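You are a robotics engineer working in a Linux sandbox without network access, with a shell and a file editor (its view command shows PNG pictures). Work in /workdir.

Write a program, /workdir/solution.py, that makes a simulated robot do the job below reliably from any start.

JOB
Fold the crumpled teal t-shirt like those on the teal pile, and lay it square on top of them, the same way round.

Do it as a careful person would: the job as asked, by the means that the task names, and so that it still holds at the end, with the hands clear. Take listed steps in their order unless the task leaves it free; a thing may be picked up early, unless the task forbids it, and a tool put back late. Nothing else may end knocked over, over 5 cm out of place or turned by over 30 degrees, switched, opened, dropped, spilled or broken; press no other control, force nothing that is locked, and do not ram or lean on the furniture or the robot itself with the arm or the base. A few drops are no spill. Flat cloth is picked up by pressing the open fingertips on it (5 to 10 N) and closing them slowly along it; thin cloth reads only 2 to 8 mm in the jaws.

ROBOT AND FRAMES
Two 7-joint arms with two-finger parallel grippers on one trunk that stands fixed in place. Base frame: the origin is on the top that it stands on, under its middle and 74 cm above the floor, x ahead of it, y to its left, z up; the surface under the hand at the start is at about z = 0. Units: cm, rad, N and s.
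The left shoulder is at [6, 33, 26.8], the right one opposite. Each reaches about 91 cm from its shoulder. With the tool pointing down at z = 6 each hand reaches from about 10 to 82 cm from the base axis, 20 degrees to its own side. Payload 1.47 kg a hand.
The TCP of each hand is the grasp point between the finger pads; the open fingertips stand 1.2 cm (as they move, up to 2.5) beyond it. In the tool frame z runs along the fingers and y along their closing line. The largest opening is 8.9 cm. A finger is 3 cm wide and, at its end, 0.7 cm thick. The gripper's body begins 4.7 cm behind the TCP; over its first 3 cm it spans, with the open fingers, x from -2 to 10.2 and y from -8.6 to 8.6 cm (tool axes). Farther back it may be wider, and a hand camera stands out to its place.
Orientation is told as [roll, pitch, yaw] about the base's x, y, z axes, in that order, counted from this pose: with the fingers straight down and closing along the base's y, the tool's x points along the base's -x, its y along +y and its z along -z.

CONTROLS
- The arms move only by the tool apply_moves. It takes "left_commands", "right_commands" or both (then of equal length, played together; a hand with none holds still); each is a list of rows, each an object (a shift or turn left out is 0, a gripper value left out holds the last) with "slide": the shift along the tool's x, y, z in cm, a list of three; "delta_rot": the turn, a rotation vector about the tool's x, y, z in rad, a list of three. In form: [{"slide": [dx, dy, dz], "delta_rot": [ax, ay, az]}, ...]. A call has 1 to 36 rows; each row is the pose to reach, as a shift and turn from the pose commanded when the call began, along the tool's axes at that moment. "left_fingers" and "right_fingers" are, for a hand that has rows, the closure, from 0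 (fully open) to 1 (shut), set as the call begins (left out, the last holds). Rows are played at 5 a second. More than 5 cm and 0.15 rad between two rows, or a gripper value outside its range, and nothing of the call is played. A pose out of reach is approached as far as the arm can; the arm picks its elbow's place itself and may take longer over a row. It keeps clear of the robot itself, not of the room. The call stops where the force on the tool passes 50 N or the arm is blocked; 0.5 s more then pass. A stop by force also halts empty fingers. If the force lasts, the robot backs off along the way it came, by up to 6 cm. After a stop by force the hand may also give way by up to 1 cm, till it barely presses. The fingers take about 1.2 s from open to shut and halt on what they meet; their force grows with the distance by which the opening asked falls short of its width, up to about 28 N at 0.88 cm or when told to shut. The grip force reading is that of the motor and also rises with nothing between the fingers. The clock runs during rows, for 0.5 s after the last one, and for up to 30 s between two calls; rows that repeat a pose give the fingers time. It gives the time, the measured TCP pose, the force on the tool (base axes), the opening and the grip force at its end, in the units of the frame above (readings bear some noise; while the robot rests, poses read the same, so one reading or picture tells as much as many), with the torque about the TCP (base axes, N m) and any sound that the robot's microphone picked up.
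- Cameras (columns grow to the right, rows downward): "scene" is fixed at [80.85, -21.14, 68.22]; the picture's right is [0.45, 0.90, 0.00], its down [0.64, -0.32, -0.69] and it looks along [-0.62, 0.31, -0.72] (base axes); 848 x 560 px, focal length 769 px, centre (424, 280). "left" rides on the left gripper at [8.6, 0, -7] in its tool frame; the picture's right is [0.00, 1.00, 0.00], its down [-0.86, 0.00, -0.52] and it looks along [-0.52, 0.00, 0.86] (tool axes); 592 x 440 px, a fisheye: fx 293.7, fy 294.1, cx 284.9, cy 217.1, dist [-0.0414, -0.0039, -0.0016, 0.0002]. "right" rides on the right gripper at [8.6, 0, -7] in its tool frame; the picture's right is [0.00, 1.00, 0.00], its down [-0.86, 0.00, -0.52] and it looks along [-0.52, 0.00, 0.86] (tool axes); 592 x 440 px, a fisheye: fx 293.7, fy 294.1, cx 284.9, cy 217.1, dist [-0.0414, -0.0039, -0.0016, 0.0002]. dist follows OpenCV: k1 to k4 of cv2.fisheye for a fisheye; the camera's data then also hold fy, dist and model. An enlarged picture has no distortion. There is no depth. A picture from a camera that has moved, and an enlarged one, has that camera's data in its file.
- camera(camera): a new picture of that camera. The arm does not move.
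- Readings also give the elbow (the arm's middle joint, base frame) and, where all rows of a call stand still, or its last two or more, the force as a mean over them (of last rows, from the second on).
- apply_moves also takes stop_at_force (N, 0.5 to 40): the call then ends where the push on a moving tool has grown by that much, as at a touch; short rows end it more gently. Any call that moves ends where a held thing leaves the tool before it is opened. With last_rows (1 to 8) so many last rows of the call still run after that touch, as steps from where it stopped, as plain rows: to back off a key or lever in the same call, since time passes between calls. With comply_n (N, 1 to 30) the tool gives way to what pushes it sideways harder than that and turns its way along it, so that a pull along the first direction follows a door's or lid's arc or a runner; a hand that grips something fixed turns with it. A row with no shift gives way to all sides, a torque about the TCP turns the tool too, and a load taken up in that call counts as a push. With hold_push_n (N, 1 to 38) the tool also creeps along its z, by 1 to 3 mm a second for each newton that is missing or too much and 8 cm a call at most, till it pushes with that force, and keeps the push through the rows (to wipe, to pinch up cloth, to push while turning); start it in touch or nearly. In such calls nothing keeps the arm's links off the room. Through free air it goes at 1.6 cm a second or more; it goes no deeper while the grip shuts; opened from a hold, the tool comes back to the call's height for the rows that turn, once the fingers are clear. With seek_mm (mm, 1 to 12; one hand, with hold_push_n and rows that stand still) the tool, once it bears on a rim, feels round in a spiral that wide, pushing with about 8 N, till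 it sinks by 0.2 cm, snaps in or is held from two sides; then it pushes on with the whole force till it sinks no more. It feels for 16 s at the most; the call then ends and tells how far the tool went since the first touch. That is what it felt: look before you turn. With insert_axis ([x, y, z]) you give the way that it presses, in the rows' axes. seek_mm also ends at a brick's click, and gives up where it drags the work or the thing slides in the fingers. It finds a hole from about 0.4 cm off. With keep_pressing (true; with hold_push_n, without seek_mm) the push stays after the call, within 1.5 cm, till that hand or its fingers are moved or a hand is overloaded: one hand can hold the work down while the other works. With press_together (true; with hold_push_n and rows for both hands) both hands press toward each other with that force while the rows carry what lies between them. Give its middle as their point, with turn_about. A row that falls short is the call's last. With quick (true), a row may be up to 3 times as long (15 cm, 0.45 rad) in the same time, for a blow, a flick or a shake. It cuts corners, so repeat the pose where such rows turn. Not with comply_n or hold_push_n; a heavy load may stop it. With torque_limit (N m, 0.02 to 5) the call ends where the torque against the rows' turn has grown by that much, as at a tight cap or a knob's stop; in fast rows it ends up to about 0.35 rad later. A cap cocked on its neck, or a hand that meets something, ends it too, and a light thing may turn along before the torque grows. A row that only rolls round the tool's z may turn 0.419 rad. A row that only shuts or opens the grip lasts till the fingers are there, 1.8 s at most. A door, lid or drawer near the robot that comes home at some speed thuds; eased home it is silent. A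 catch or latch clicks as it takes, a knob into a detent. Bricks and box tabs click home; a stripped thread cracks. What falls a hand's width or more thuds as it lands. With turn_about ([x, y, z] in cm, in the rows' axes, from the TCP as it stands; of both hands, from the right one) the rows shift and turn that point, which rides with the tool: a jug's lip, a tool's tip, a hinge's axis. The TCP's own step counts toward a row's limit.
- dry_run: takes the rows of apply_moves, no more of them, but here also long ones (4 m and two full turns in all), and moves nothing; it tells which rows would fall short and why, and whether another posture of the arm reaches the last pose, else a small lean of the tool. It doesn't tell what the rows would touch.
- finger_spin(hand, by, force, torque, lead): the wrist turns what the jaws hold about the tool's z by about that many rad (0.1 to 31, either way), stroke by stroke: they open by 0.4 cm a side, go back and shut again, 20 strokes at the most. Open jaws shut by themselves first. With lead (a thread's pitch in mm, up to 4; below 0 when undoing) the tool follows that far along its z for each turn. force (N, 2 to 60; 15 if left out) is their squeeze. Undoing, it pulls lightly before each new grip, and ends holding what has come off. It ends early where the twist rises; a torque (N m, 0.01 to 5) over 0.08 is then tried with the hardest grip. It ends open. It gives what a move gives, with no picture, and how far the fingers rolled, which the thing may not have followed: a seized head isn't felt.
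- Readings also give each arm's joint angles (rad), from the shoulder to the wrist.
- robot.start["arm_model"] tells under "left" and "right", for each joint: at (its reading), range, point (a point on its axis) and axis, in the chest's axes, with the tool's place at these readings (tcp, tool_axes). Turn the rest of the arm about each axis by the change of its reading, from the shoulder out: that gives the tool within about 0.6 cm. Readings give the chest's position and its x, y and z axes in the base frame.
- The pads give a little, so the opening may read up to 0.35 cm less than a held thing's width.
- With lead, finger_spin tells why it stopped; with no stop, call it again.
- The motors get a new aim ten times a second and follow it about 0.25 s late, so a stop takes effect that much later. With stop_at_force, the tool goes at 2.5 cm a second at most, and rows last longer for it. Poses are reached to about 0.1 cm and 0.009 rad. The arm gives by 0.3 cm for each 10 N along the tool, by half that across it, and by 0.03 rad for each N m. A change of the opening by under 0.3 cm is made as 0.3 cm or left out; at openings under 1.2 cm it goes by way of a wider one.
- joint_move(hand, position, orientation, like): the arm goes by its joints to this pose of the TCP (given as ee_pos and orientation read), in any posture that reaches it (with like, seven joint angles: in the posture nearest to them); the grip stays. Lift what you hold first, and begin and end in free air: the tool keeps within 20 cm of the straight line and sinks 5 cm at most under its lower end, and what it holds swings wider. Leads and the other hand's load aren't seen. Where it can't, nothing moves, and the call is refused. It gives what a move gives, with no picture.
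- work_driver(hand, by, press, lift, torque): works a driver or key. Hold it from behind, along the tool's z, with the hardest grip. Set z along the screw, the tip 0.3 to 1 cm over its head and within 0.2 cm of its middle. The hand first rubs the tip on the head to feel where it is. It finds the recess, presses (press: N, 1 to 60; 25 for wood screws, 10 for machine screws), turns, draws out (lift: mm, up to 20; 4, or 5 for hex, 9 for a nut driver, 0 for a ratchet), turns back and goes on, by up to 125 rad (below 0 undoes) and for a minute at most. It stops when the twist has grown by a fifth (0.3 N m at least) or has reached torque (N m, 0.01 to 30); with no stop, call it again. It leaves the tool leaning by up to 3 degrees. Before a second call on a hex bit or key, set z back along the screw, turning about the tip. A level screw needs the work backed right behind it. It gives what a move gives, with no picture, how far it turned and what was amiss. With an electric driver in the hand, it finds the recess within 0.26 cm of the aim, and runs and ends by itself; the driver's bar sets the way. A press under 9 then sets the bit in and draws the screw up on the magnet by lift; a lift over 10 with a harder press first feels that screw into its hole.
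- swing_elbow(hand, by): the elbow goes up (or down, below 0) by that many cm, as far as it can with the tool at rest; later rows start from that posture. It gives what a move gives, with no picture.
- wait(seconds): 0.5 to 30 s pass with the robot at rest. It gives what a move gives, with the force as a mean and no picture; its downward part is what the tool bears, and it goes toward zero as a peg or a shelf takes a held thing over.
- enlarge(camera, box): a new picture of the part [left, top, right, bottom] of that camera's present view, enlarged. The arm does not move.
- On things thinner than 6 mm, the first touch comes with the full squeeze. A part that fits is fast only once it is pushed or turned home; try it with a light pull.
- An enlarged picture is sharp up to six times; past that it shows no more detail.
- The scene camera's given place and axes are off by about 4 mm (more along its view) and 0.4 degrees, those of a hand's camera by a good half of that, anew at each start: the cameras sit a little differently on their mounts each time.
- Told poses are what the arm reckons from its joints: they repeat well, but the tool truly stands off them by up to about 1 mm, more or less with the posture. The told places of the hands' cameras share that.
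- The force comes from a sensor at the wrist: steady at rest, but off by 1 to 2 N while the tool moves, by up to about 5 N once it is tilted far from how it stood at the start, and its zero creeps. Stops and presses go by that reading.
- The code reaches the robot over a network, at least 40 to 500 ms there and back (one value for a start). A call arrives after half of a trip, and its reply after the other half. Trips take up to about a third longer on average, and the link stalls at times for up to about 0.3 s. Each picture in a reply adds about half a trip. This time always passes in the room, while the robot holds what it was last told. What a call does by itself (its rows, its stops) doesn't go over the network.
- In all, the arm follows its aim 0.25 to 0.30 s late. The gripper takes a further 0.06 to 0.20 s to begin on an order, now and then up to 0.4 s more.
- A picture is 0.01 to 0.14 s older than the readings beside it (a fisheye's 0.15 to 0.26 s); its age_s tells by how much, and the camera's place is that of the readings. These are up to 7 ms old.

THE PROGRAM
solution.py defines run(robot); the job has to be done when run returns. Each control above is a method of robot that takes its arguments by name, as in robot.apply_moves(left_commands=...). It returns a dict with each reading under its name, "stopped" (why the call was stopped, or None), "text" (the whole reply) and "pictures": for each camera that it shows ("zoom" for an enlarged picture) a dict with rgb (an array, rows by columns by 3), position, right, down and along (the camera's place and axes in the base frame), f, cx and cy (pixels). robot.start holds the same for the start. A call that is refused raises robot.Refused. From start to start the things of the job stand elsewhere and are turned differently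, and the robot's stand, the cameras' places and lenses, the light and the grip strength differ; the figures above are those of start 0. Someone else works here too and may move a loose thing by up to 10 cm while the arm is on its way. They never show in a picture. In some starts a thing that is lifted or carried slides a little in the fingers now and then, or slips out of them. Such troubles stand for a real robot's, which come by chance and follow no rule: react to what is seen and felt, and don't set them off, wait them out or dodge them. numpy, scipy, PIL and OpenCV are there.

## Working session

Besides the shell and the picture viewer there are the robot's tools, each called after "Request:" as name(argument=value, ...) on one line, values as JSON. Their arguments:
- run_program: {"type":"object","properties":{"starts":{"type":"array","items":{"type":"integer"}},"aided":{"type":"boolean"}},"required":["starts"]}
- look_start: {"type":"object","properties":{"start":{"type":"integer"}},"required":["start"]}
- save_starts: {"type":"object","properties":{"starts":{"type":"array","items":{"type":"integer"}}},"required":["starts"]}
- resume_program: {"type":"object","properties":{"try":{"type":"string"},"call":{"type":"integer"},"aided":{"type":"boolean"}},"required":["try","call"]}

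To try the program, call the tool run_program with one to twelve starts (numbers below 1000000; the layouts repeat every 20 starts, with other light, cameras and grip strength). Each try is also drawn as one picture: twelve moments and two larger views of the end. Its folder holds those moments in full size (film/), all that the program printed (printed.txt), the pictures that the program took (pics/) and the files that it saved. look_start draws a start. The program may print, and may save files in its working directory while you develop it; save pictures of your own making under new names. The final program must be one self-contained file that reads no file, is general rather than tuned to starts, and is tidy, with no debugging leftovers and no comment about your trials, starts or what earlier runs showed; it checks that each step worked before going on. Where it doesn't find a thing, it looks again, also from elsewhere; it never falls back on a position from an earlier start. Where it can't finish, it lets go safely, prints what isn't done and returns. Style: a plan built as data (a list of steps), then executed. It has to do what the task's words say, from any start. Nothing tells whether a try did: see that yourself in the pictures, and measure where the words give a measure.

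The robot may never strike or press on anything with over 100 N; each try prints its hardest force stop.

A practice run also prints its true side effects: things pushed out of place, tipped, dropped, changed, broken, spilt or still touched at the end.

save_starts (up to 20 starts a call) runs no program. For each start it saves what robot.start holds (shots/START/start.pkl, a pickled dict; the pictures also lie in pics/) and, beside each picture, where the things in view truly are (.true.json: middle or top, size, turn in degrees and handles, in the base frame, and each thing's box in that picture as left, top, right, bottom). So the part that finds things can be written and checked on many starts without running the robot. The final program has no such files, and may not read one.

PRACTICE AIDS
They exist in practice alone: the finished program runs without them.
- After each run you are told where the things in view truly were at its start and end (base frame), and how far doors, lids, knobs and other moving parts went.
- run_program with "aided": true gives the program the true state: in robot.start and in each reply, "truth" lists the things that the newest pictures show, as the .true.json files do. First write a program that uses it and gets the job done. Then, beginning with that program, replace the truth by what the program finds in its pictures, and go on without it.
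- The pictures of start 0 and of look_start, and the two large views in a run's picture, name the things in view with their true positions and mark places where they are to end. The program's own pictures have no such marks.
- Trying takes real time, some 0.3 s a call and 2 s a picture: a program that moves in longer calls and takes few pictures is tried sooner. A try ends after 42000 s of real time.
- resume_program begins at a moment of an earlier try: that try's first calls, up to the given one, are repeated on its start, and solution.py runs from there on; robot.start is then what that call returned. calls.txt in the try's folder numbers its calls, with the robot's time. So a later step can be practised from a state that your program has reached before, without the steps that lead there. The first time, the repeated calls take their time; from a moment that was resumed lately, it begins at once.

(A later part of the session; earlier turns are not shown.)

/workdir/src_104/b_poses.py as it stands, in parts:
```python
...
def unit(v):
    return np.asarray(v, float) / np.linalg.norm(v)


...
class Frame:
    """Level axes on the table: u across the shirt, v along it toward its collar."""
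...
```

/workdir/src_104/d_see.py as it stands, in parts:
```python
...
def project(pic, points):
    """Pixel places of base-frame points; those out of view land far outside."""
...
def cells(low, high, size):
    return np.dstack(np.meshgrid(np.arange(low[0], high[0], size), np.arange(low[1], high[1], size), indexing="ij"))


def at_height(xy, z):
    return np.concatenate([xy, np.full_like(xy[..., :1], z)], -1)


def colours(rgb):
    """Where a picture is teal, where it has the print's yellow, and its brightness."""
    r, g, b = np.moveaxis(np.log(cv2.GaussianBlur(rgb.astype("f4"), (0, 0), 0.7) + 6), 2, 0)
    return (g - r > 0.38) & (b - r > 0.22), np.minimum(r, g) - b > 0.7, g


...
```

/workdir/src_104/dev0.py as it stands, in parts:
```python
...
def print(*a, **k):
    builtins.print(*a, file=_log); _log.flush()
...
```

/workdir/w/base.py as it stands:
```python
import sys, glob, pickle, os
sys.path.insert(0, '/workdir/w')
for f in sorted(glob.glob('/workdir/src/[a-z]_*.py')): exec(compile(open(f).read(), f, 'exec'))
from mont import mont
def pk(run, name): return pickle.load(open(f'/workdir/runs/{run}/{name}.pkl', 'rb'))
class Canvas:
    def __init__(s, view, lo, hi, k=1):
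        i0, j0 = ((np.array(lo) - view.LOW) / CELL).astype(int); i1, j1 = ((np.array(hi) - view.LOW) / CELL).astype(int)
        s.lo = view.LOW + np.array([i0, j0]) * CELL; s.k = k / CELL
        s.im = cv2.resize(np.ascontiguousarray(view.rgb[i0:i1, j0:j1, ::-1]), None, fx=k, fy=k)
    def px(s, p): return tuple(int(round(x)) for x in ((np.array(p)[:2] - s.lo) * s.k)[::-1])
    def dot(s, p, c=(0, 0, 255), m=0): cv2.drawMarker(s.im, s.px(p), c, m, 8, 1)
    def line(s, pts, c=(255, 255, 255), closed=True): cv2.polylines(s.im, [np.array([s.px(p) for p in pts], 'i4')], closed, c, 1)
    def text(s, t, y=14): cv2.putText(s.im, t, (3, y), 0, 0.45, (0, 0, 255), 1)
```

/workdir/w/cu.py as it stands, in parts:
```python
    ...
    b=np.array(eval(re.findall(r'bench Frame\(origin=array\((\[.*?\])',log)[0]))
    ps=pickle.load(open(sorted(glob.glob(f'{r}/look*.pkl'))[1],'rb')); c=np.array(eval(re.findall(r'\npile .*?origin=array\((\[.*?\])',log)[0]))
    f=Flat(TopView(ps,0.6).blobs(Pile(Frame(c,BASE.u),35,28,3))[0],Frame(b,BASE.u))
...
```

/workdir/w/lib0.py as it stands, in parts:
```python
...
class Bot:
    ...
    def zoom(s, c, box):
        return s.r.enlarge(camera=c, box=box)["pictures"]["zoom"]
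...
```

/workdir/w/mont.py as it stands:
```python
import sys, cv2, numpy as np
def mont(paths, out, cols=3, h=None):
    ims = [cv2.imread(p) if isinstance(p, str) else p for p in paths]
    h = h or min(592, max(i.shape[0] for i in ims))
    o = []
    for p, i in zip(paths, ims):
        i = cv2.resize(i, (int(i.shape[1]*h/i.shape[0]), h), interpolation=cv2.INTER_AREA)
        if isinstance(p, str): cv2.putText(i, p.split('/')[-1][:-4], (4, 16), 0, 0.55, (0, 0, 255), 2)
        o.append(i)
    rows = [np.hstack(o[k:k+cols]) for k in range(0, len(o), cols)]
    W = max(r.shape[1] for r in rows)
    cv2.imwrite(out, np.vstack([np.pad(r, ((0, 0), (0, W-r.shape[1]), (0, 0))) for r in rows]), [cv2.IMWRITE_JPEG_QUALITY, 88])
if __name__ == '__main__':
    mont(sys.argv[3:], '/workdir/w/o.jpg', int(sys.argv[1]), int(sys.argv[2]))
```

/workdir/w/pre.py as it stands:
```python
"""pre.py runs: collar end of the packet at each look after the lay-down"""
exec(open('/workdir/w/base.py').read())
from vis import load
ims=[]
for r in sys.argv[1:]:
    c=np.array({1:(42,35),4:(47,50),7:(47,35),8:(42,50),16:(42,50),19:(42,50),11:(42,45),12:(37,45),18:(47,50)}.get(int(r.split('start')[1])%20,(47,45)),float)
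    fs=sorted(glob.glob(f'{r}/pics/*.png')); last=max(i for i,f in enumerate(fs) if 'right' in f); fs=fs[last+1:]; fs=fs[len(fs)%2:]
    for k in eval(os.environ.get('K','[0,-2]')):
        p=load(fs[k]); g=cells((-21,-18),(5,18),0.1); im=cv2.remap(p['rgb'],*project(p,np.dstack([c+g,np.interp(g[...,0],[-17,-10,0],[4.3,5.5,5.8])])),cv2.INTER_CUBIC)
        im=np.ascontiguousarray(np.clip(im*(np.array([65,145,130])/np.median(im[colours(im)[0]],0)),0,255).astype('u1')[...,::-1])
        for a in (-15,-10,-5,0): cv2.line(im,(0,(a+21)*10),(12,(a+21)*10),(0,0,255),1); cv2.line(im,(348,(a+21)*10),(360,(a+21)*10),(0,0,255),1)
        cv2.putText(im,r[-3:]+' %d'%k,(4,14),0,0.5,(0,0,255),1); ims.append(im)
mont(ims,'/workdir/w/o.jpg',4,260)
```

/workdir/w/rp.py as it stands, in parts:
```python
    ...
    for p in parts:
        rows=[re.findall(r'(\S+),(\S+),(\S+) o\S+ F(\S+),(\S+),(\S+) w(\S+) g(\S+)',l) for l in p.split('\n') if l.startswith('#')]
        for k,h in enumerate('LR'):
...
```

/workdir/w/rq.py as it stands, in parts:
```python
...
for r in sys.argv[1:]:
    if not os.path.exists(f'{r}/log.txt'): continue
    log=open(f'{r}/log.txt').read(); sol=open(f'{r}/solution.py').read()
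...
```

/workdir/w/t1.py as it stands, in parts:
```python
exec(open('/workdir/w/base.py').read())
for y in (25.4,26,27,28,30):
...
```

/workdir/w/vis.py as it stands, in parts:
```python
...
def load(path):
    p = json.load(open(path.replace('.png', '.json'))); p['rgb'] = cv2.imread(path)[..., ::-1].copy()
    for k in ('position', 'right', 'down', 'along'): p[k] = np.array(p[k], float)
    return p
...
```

```bash
cd /workdir; N=4 python3 w/ex.py runs/095_start354 | cut -c1-200
```

```text
095_start354 cams hem [[-9.7, -5.1], [-9.3, 9.7]] neck [-6.3  0.   8. ] top 10.0 pile [0. 0.] box [ -9.2 -14.9] [18.  15.3]
095_start354 cams hem [[-9.8, -5.0], [-11.1, 9.8]] neck [-5.7  0.6  7. ] top 9.6 pile [0. 0.] box [-10.8 -13.4] [18.  15.3]
095_start354 cams hem [[-9.8, -5.1], [-11.5, 9.6]] neck [-5.4  0.4  8.8] top 13.4 pile [0. 0.] box [-11.2 -13.6] [18.  15.3]
095_start354 cams hem [[-9.8, -5.1], [-11.5, 9.6]] neck [-4.4  0.5 10.3] top 15.1 pile [0. 0.] box [-11.1 -14.5] [18.  15.3]
```

View /workdir/w/o.jpg

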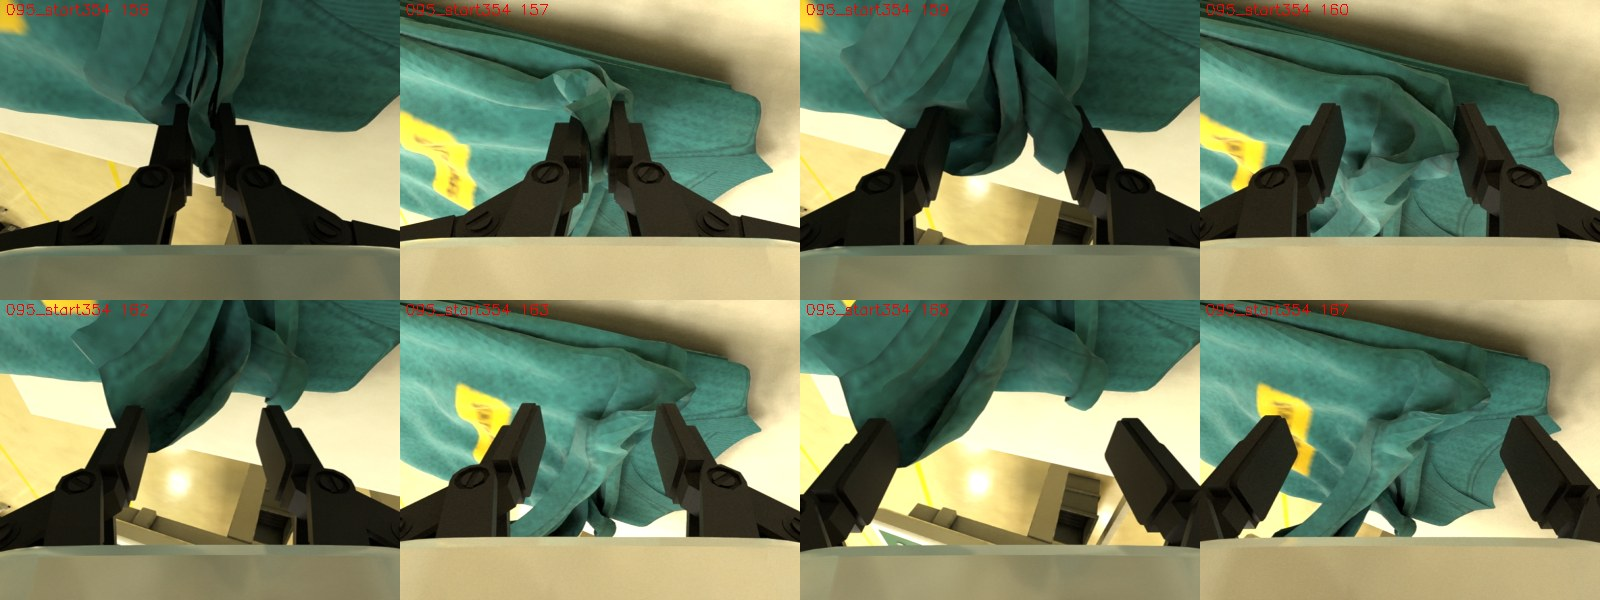

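```bash
cd /workdir; cat w/base.py | head -30; cat > w/ga.py <<'E'
exec(open('/workdir/w/base.py').read())
import re
ims=[]
for r in sys.argv[1:]:
    log=open(f'{r}/log.txt').read()
    part=re.search(r'== gather_shoulders\n(.*?)\n== ',log,re.S)[1]
    rows=[re.findall(r'(\S+),(\S+),(\S+) o\S+ F(\S+),(\S+),(\S+) w(\S+) g(\S+)',l) for l in part.split('\n') if l.startswith('#')]
    rows=np.array(rows,float); dn=rows[4]; c=dn[:,:2].mean(0); u=unit(dn[1,:2]-dn[0,:2]); fr=Frame(c,u)
    p=pickle.load(open(sorted(glob.glob(f'{r}/look*.pkl'))[-1],'rb'))[0]
    g=cells((-11,-17),(13,17),0.09); xy=c-g[...,:1]*fr.v+g[...,1:]*u
    im=cv2.remap(p['rgb'],*project(p,at_height(xy,0.8)),cv2.INTER_CUBIC)
    im=np.ascontiguousarray(np.clip(im*(np.array([75,165,150])/np.median(im[colours(im)[0]],0)),0,255).astype('u1')[...,::-1])
    for s in (-1,1):
        for b in (-4.55,4.35):
            cv2.line(im,(int((17+s*11.7-1.5)/.09),int((11-b)/.09)),(int((17+s*11.7+1.5)/.09),int((11-b)/.09)),(0,0,255),1)
    cv2.putText(im,r[-3:]+' w %.2f %.2f F %.0f %.0f'%(*rows[6][:,6],*rows[6][:,5]),(4,14),0,0.5,(0,0,255),1); ims.append(im)
mont(ims,'/workdir/w/o.jpg',4,266)
E
python3 w/ga.py runs/104_start3{82,81,83,78} runs/103_start361 runs/091_start33{4,0} runs/104_start3{74,73,76,79,84}
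```

```text
import sys, glob, pickle, os
sys.path.insert(0, '/workdir/w')
for f in sorted(glob.glob('/workdir/src/[a-z]_*.py')): exec(compile(open(f).read(), f, 'exec'))
from mont import mont
def pk(run, name): return pickle.load(open(f'/workdir/runs/{run}/{name}.pkl', 'rb'))
class Canvas:
    def __init__(s, view, lo, hi, k=1):
        i0, j0 = ((np.array(lo) - view.LOW) / CELL).astype(int); i1, j1 = ((np.array(hi) - view.LOW) / CELL).astype(int)
        s.lo = view.LOW + np.array([i0, j0]) * CELL; s.k = k / CELL
        s.im = cv2.resize(np.ascontiguousarray(view.rgb[i0:i1, j0:j1, ::-1]), None, fx=k, fy=k)
    def px(s, p): return tuple(int(round(x)) for x in ((np.array(p)[:2] - s.lo) * s.k)[::-1])
    def dot(s, p, c=(0, 0, 255), m=0): cv2.drawMarker(s.im, s.px(p), c, m, 8, 1)
    def line(s, pts, c=(255, 255, 255), closed=True): cv2.polylines(s.im, [np.array([s.px(p) for p in pts], 'i4')], closed, c, 1)
    def text(s, t, y=14): cv2.putText(s.im, t, (3, y), 0, 0.45, (0, 0, 255), 1)
```

View /workdir/w/o.jpg

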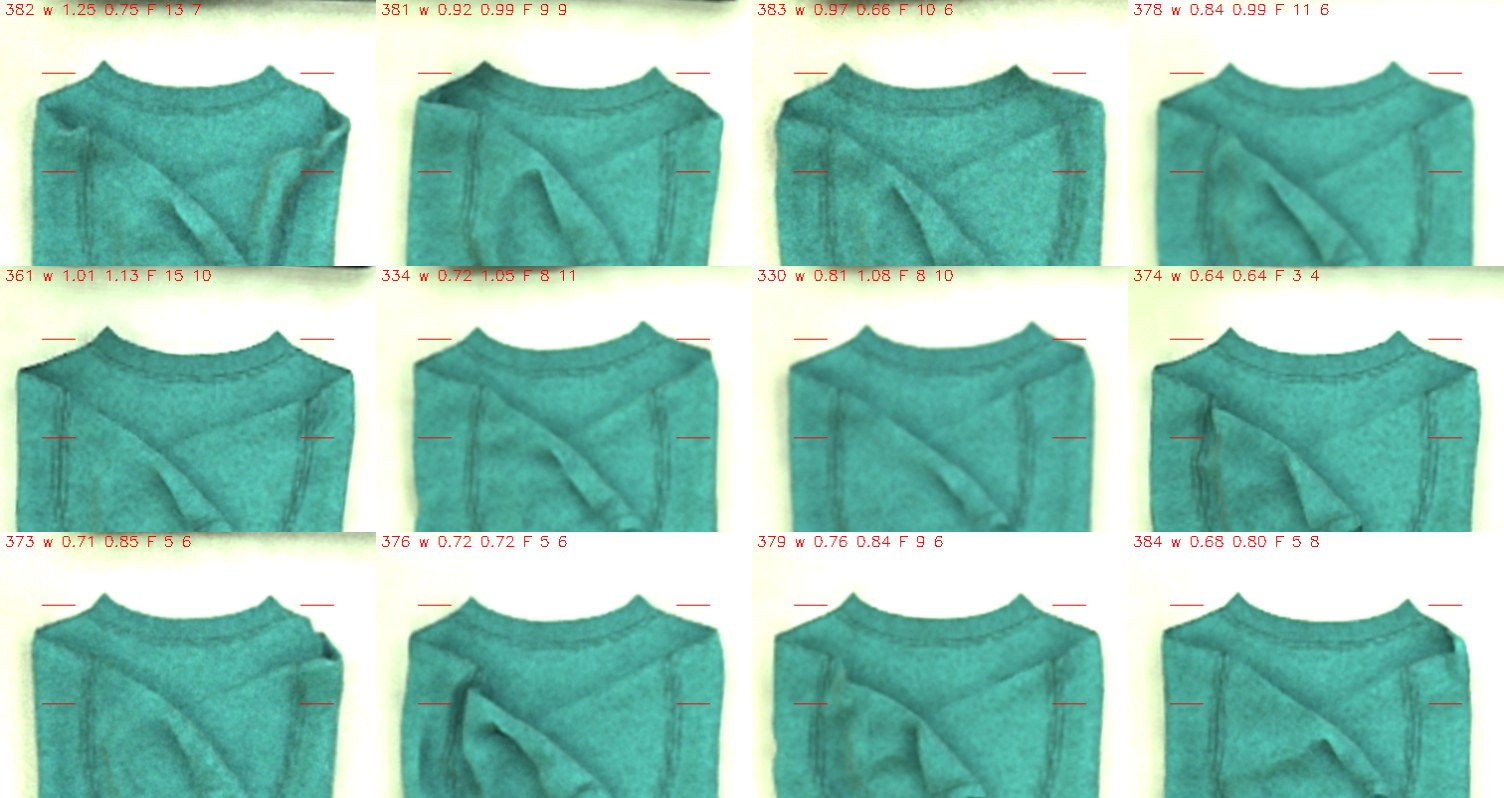

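```bash
cd /workdir; K=[0,2,4] python3 w/pre.py runs/104_start{373,383,382}; python3 - <<'E'
import cv2,numpy as np
im=cv2.imread('/workdir/w/o.jpg'); t=[im[(k//4)*260:(k//4+1)*260,(k%4)*360:(k%4+1)*360] for k in range(9)]
cv2.imwrite('/workdir/w/o.jpg',cv2.resize(np.vstack([np.hstack(t[i:i+3]) for i in (0,3,6)]),None,fx=1.3,fy=1.3))
E
sed -n '/== draw_shoulders/,$p' runs/104_start373/log.txt | head -20 | sed -E 's/ j[-0-9.,]+ e[-0-9,]+//g' | cut -d'|' -f2 | cut -c1-150; grep '^pile' runs/104_start373/log.txt
```

```text
== draw_shoulders
 33.6,33.4,24.4 o-0.25,-0.12,1.77 F-0.3,-0.3,-0.2 w4.81 g0
 33.7,33.8,11.7 o-0.15,-0.03,1.77 F-0.5,0.3,0.0 w4.81 g0
 33.7,33.9,6.9 o-0.15,-0.03,1.77 F-0.2,0.1,0.9 w4.81 g0
 36.0,33.9,7.1 o-0.15,-0.04,1.77 F-0.7,0.6,2.9 w0.0 g23
 36.0,33.9,6.8 o-0.15,-0.03,1.77 F-1.7,0.0,1.6 w4.0 g0
 34.3,33.7,11.6 o-0.14,-0.04,1.77 F0.1,0.3,-0.2 w5.29 g0
 34.1,33.8,6.7 o-0.14,-0.04,1.77 F-0.2,-0.1,0.9 w5.31 g1
 36.8,33.9,7.0 o-0.15,-0.03,1.76 F-1.7,-0.1,3.5 w0.0 g22
 36.8,33.9,7.1 o-0.15,-0.02,1.76 F-0.6,0.0,0.3 w4.0 g0
 34.7,33.7,11.1 o-0.14,-0.05,1.77 F-0.3,0.1,-0.1 w5.8 g0
 34.7,33.8,6.5 o-0.15,-0.05,1.77 F0.1,0.0,1.0 w5.8 g1
 37.4,33.9,6.9 o-0.15,-0.05,1.77 F-2.6,0.0,4.3 w0.0 g23
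 37.4,33.9,7.0 o-0.15,-0.05,1.77 F-0.8,0.0,0.1 w4.0 g0
 35.4,33.7,10.9 o-0.15,-0.05,1.77 F-0.3,0.0,-0.3 w6.28 g0
 35.2,33.7,6.3 o-0.15,-0.05,1.77 F0.2,0.3,1.6 w6.28 g1
 38.3,33.8,6.5 o-0.14,-0.05,1.77 F-1.2,-1.1,3.2 w0.0 g22
SAY draw it square: the fingers did not catch the cloth
 36.0,33.9,7.0 o-0.15,-0.03,1.77 F0.0,0.3,-0.3 w0.0 g22
 36.1,33.9,7.0 o-0.15,-0.04,1.77 F-0.1,0.1,-0.2 w4.97 g0
pile Frame(origin=array([47.4, 45.4]), u=array([1., 0.])) 35.599998474121094 28.399995803833008 2.8 bench Frame(origin=array([43.5, 25.7]), u=array([1., 0.]))Traceback (most recent call last):
  File "/workdir/w/pre.py", line 9, in <module>
    p=load(fs[k]); g=cells((-21,-18),(5,18),0.1); im=cv2.remap(p['rgb'],*project(p,np.dstack([c+g,np.interp(g[...,0],[-17,-10,0],[4.3,5.5,5.8])])),cv2.INTER_CUBIC)
           ~~^^^
IndexError: list index out of range
```

View /workdir/w/o.jpg

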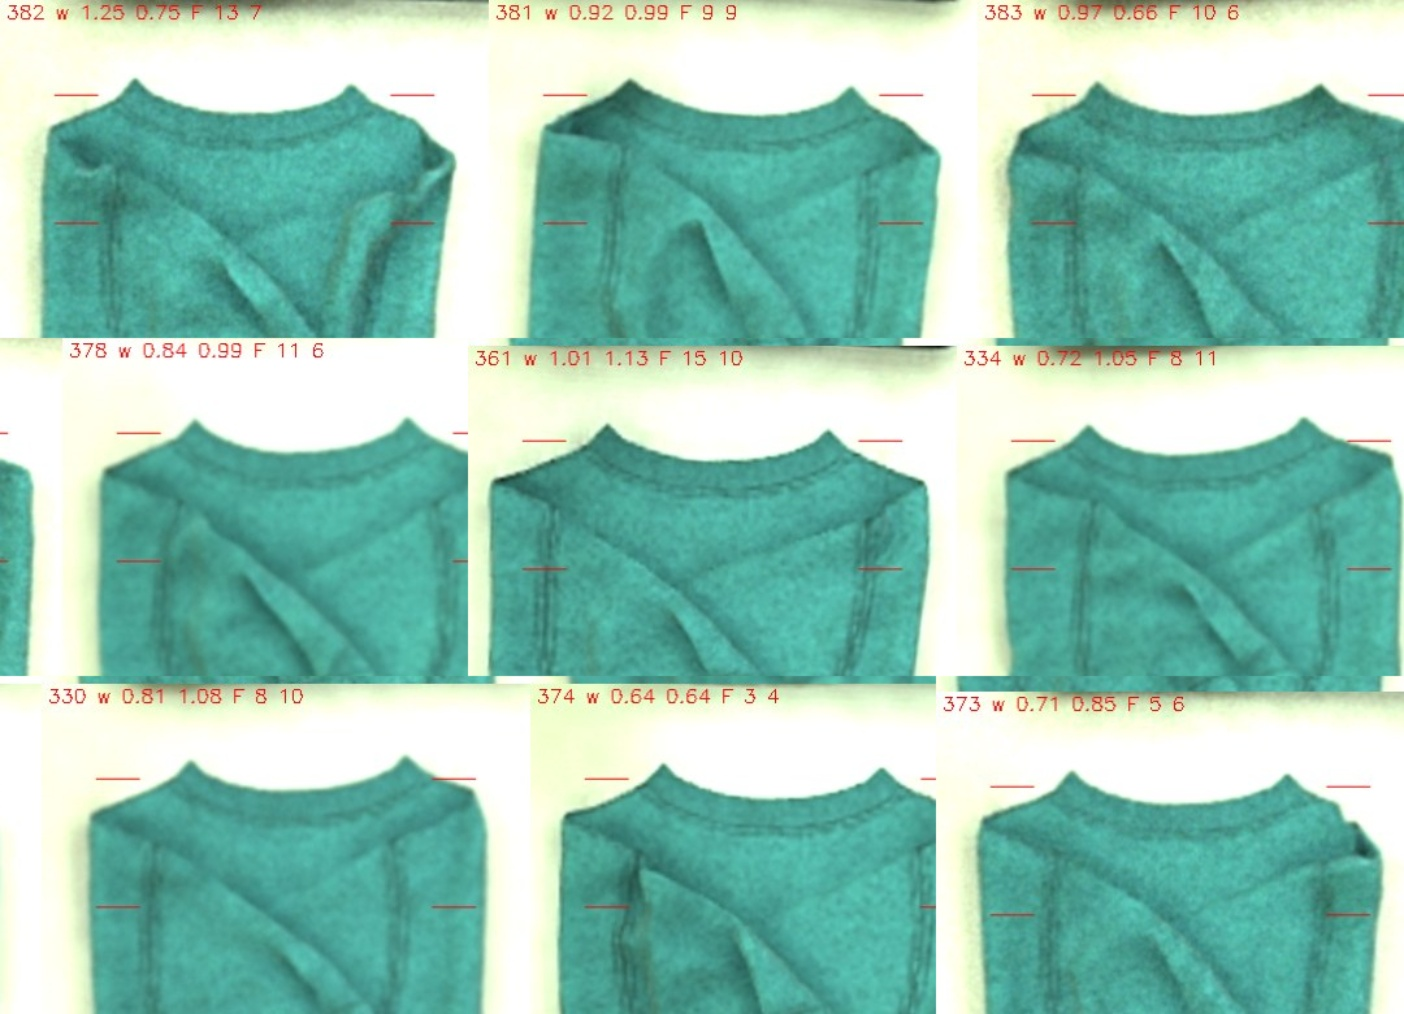

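```bash
cd /workdir; K=[0,2] python3 w/pre.py runs/104_start{373,383,382,379}
```

```text
(no output)
```

View /workdir/w/o.jpg

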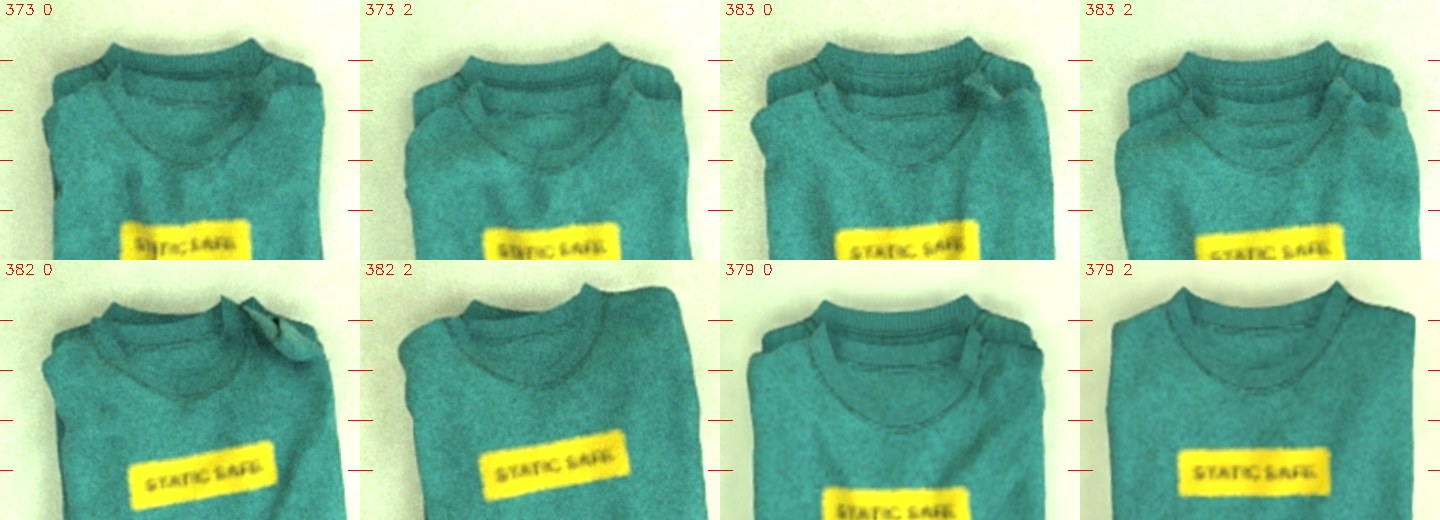

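```bash
cd /workdir; python3 - <<'E'
import re,glob
for f in sorted(sum((glob.glob(f'runs/{p}_start*/log.txt') for p in ['08[2-9]','091','10[34]']),[])):
    log=open(f).read()
    parts=re.findall(r'sides (\[\[.*\]\])\n(?:SAY.*\n)?== fold_sleeve\ncuff (.*) side (\S+)\n((?:#.*\n)*)',log)
    s=''
    for sides,cuff,side,rows in parts:
        w=[float(x) for x in re.findall(r'^#\S+ \S+ \S+ \S+ \S+ \S+ w(\S+)',rows,re.M) if float(x)<2]
        s+=' %s side %.1f mid %.1f w%s |'%(cuff,float(side),eval(sides)[3][0] if len(eval(sides))>3 else 0,w[:-1][-2:])
    c=re.findall(r'-\d+\.?\d*',parts[0][1]) if parts else []
    if len(parts)>1 or (parts and (not c or float(c[0])>-32.3)): print(f[5:8],f[14:17],s)
    elif parts: print(c[0][:5],end=' ')
E
```

```text
082 269  [-28.9  -30.34] side -27.9 mid -29.9 w[0.24] |
-33.9 -33.8 -34.4 -33.2 -33.6 -37.7 -34.0 -33.9 -34.0 -33.6 -35.7 -34.5 -34.5 -33.6 -33.8 -36.8 -34.6 -33.7 -33.3 -33.4 -33.8 -33.2 -34.1 -34.4 -33.8 -36.6 -34.4 -35. -34.0 -35.3 -34.4 -34.7 -33.6 -34.3 -34.8 -34.1 -35.6 104 375  [-28.15 -19.08] side -27.4 mid -28.0 w[0.52] |
-34.3 -34.7 -34.9 -34.7 -33.9 -32.7 -34.6 -34.4 -34.7 
```

```bash
cd /workdir; python3 - <<'E'
import cv2,glob,numpy as np
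fs=sorted(glob.glob('runs/095_start354/pics/*zoom.png'))[0::2]
t=[]
for f,b in zip(fs,[(0.3,0.1,0.7,0.75),(0.15,0.1,0.55,0.75),(0.15,0.1,0.55,0.75),(0.02,0.1,0.42,0.75)]):
    im=cv2.imread(f); h,w=im.shape[:2]
    c=im[int(b[1]*h):int(b[3]*h),int(b[0]*w):int(b[2]*w)]
    t.append(cv2.resize((255*(c/255.)**0.55).astype('u1'),(390,470),interpolation=cv2.INTER_CUBIC))
f=sorted(glob.glob('runs/104_start381/film/*'))[9]; im=cv2.imread(f); print(im.shape)
c=cv2.resize((255*(im[95:215,500:624]/255.)**0.55).astype('u1'),(486,470),interpolation=cv2.INTER_CUBIC)
cv2.imwrite('w/o.jpg',np.hstack(t[1:]+[c]))
E
```

```text
(400, 640, 3)
```

View /workdir/w/o.jpg

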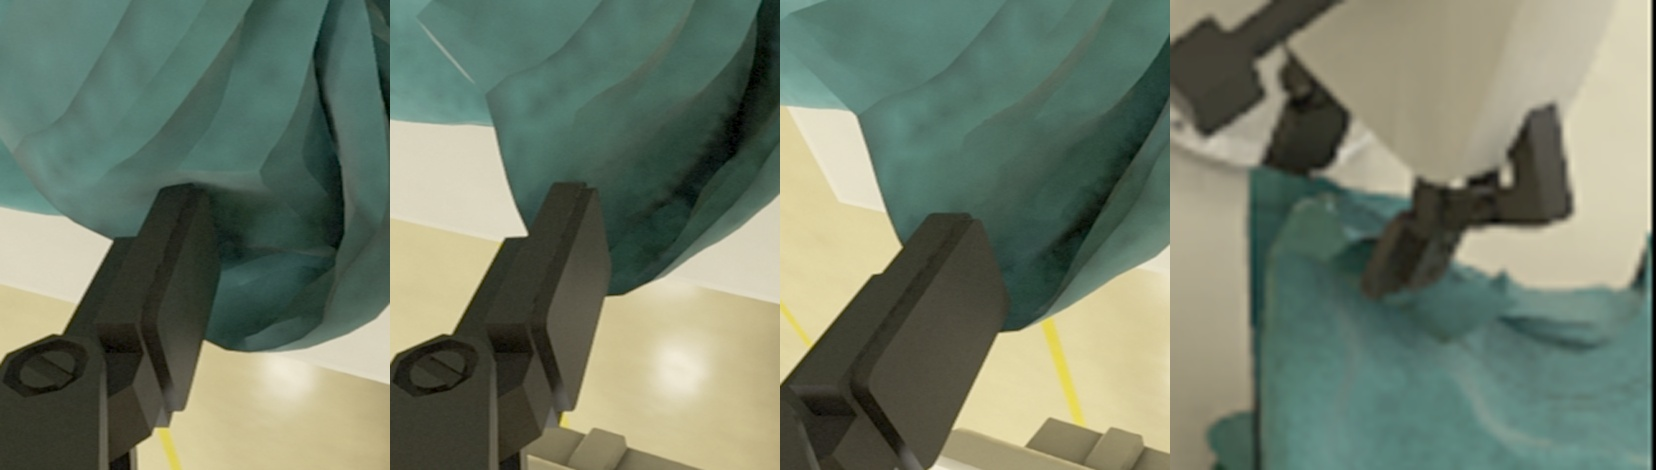

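```bash
cd /workdir; python3 - <<'E'
import cv2,glob,numpy as np
fs=sorted(glob.glob('runs/104_start381/film/*')); print(fs[8:12])
cv2.imwrite('w/o.jpg',np.hstack([cv2.resize((255*(cv2.imread(f)[60:400,440:640]/255.)**0.6).astype('u1'),None,fx=2,fy=2,interpolation=cv2.INTER_CUBIC) for f in fs[8:12]]))
E
cp w/o.jpg w/o1.jpg; python3 - <<'E'
import cv2,numpy as np
cv2.imwrite('/workdir/w/o2.jpg',np.hstack([cv2.imread(f'/workdir/runs/104_start381/pics/{n}_left.png')[:330,40:540] for n in ('141','170','172')]))
E
ls runs/104_start381/*.pkl | tail -4; ls runs/104_start381/pics/*.png | tail -12 | tr '\n' ' '
```

```text
['runs/104_start381/film/08_190s.png', 'runs/104_start381/film/09_239s.png', 'runs/104_start381/film/10_284s.png', 'runs/104_start381/film/11_334s.png']
runs/104_start381/pile009.pkl
runs/104_start381/pile116.pkl
runs/104_start381/pile143.pkl
runs/104_start381/pile166.pkl
runs/104_start381/pics/126_left.png runs/104_start381/pics/127_right.png runs/104_start381/pics/135_left.png runs/104_start381/pics/136_right.png runs/104_start381/pics/138_left.png runs/104_start381/pics/141_left.png runs/104_start381/pics/146_left.png runs/104_start381/pics/147_right.png runs/104_start381/pics/170_left.png runs/104_start381/pics/172_left.png runs/104_start381/pics/196_left.png runs/104_start381/pics/198_left.png 
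```

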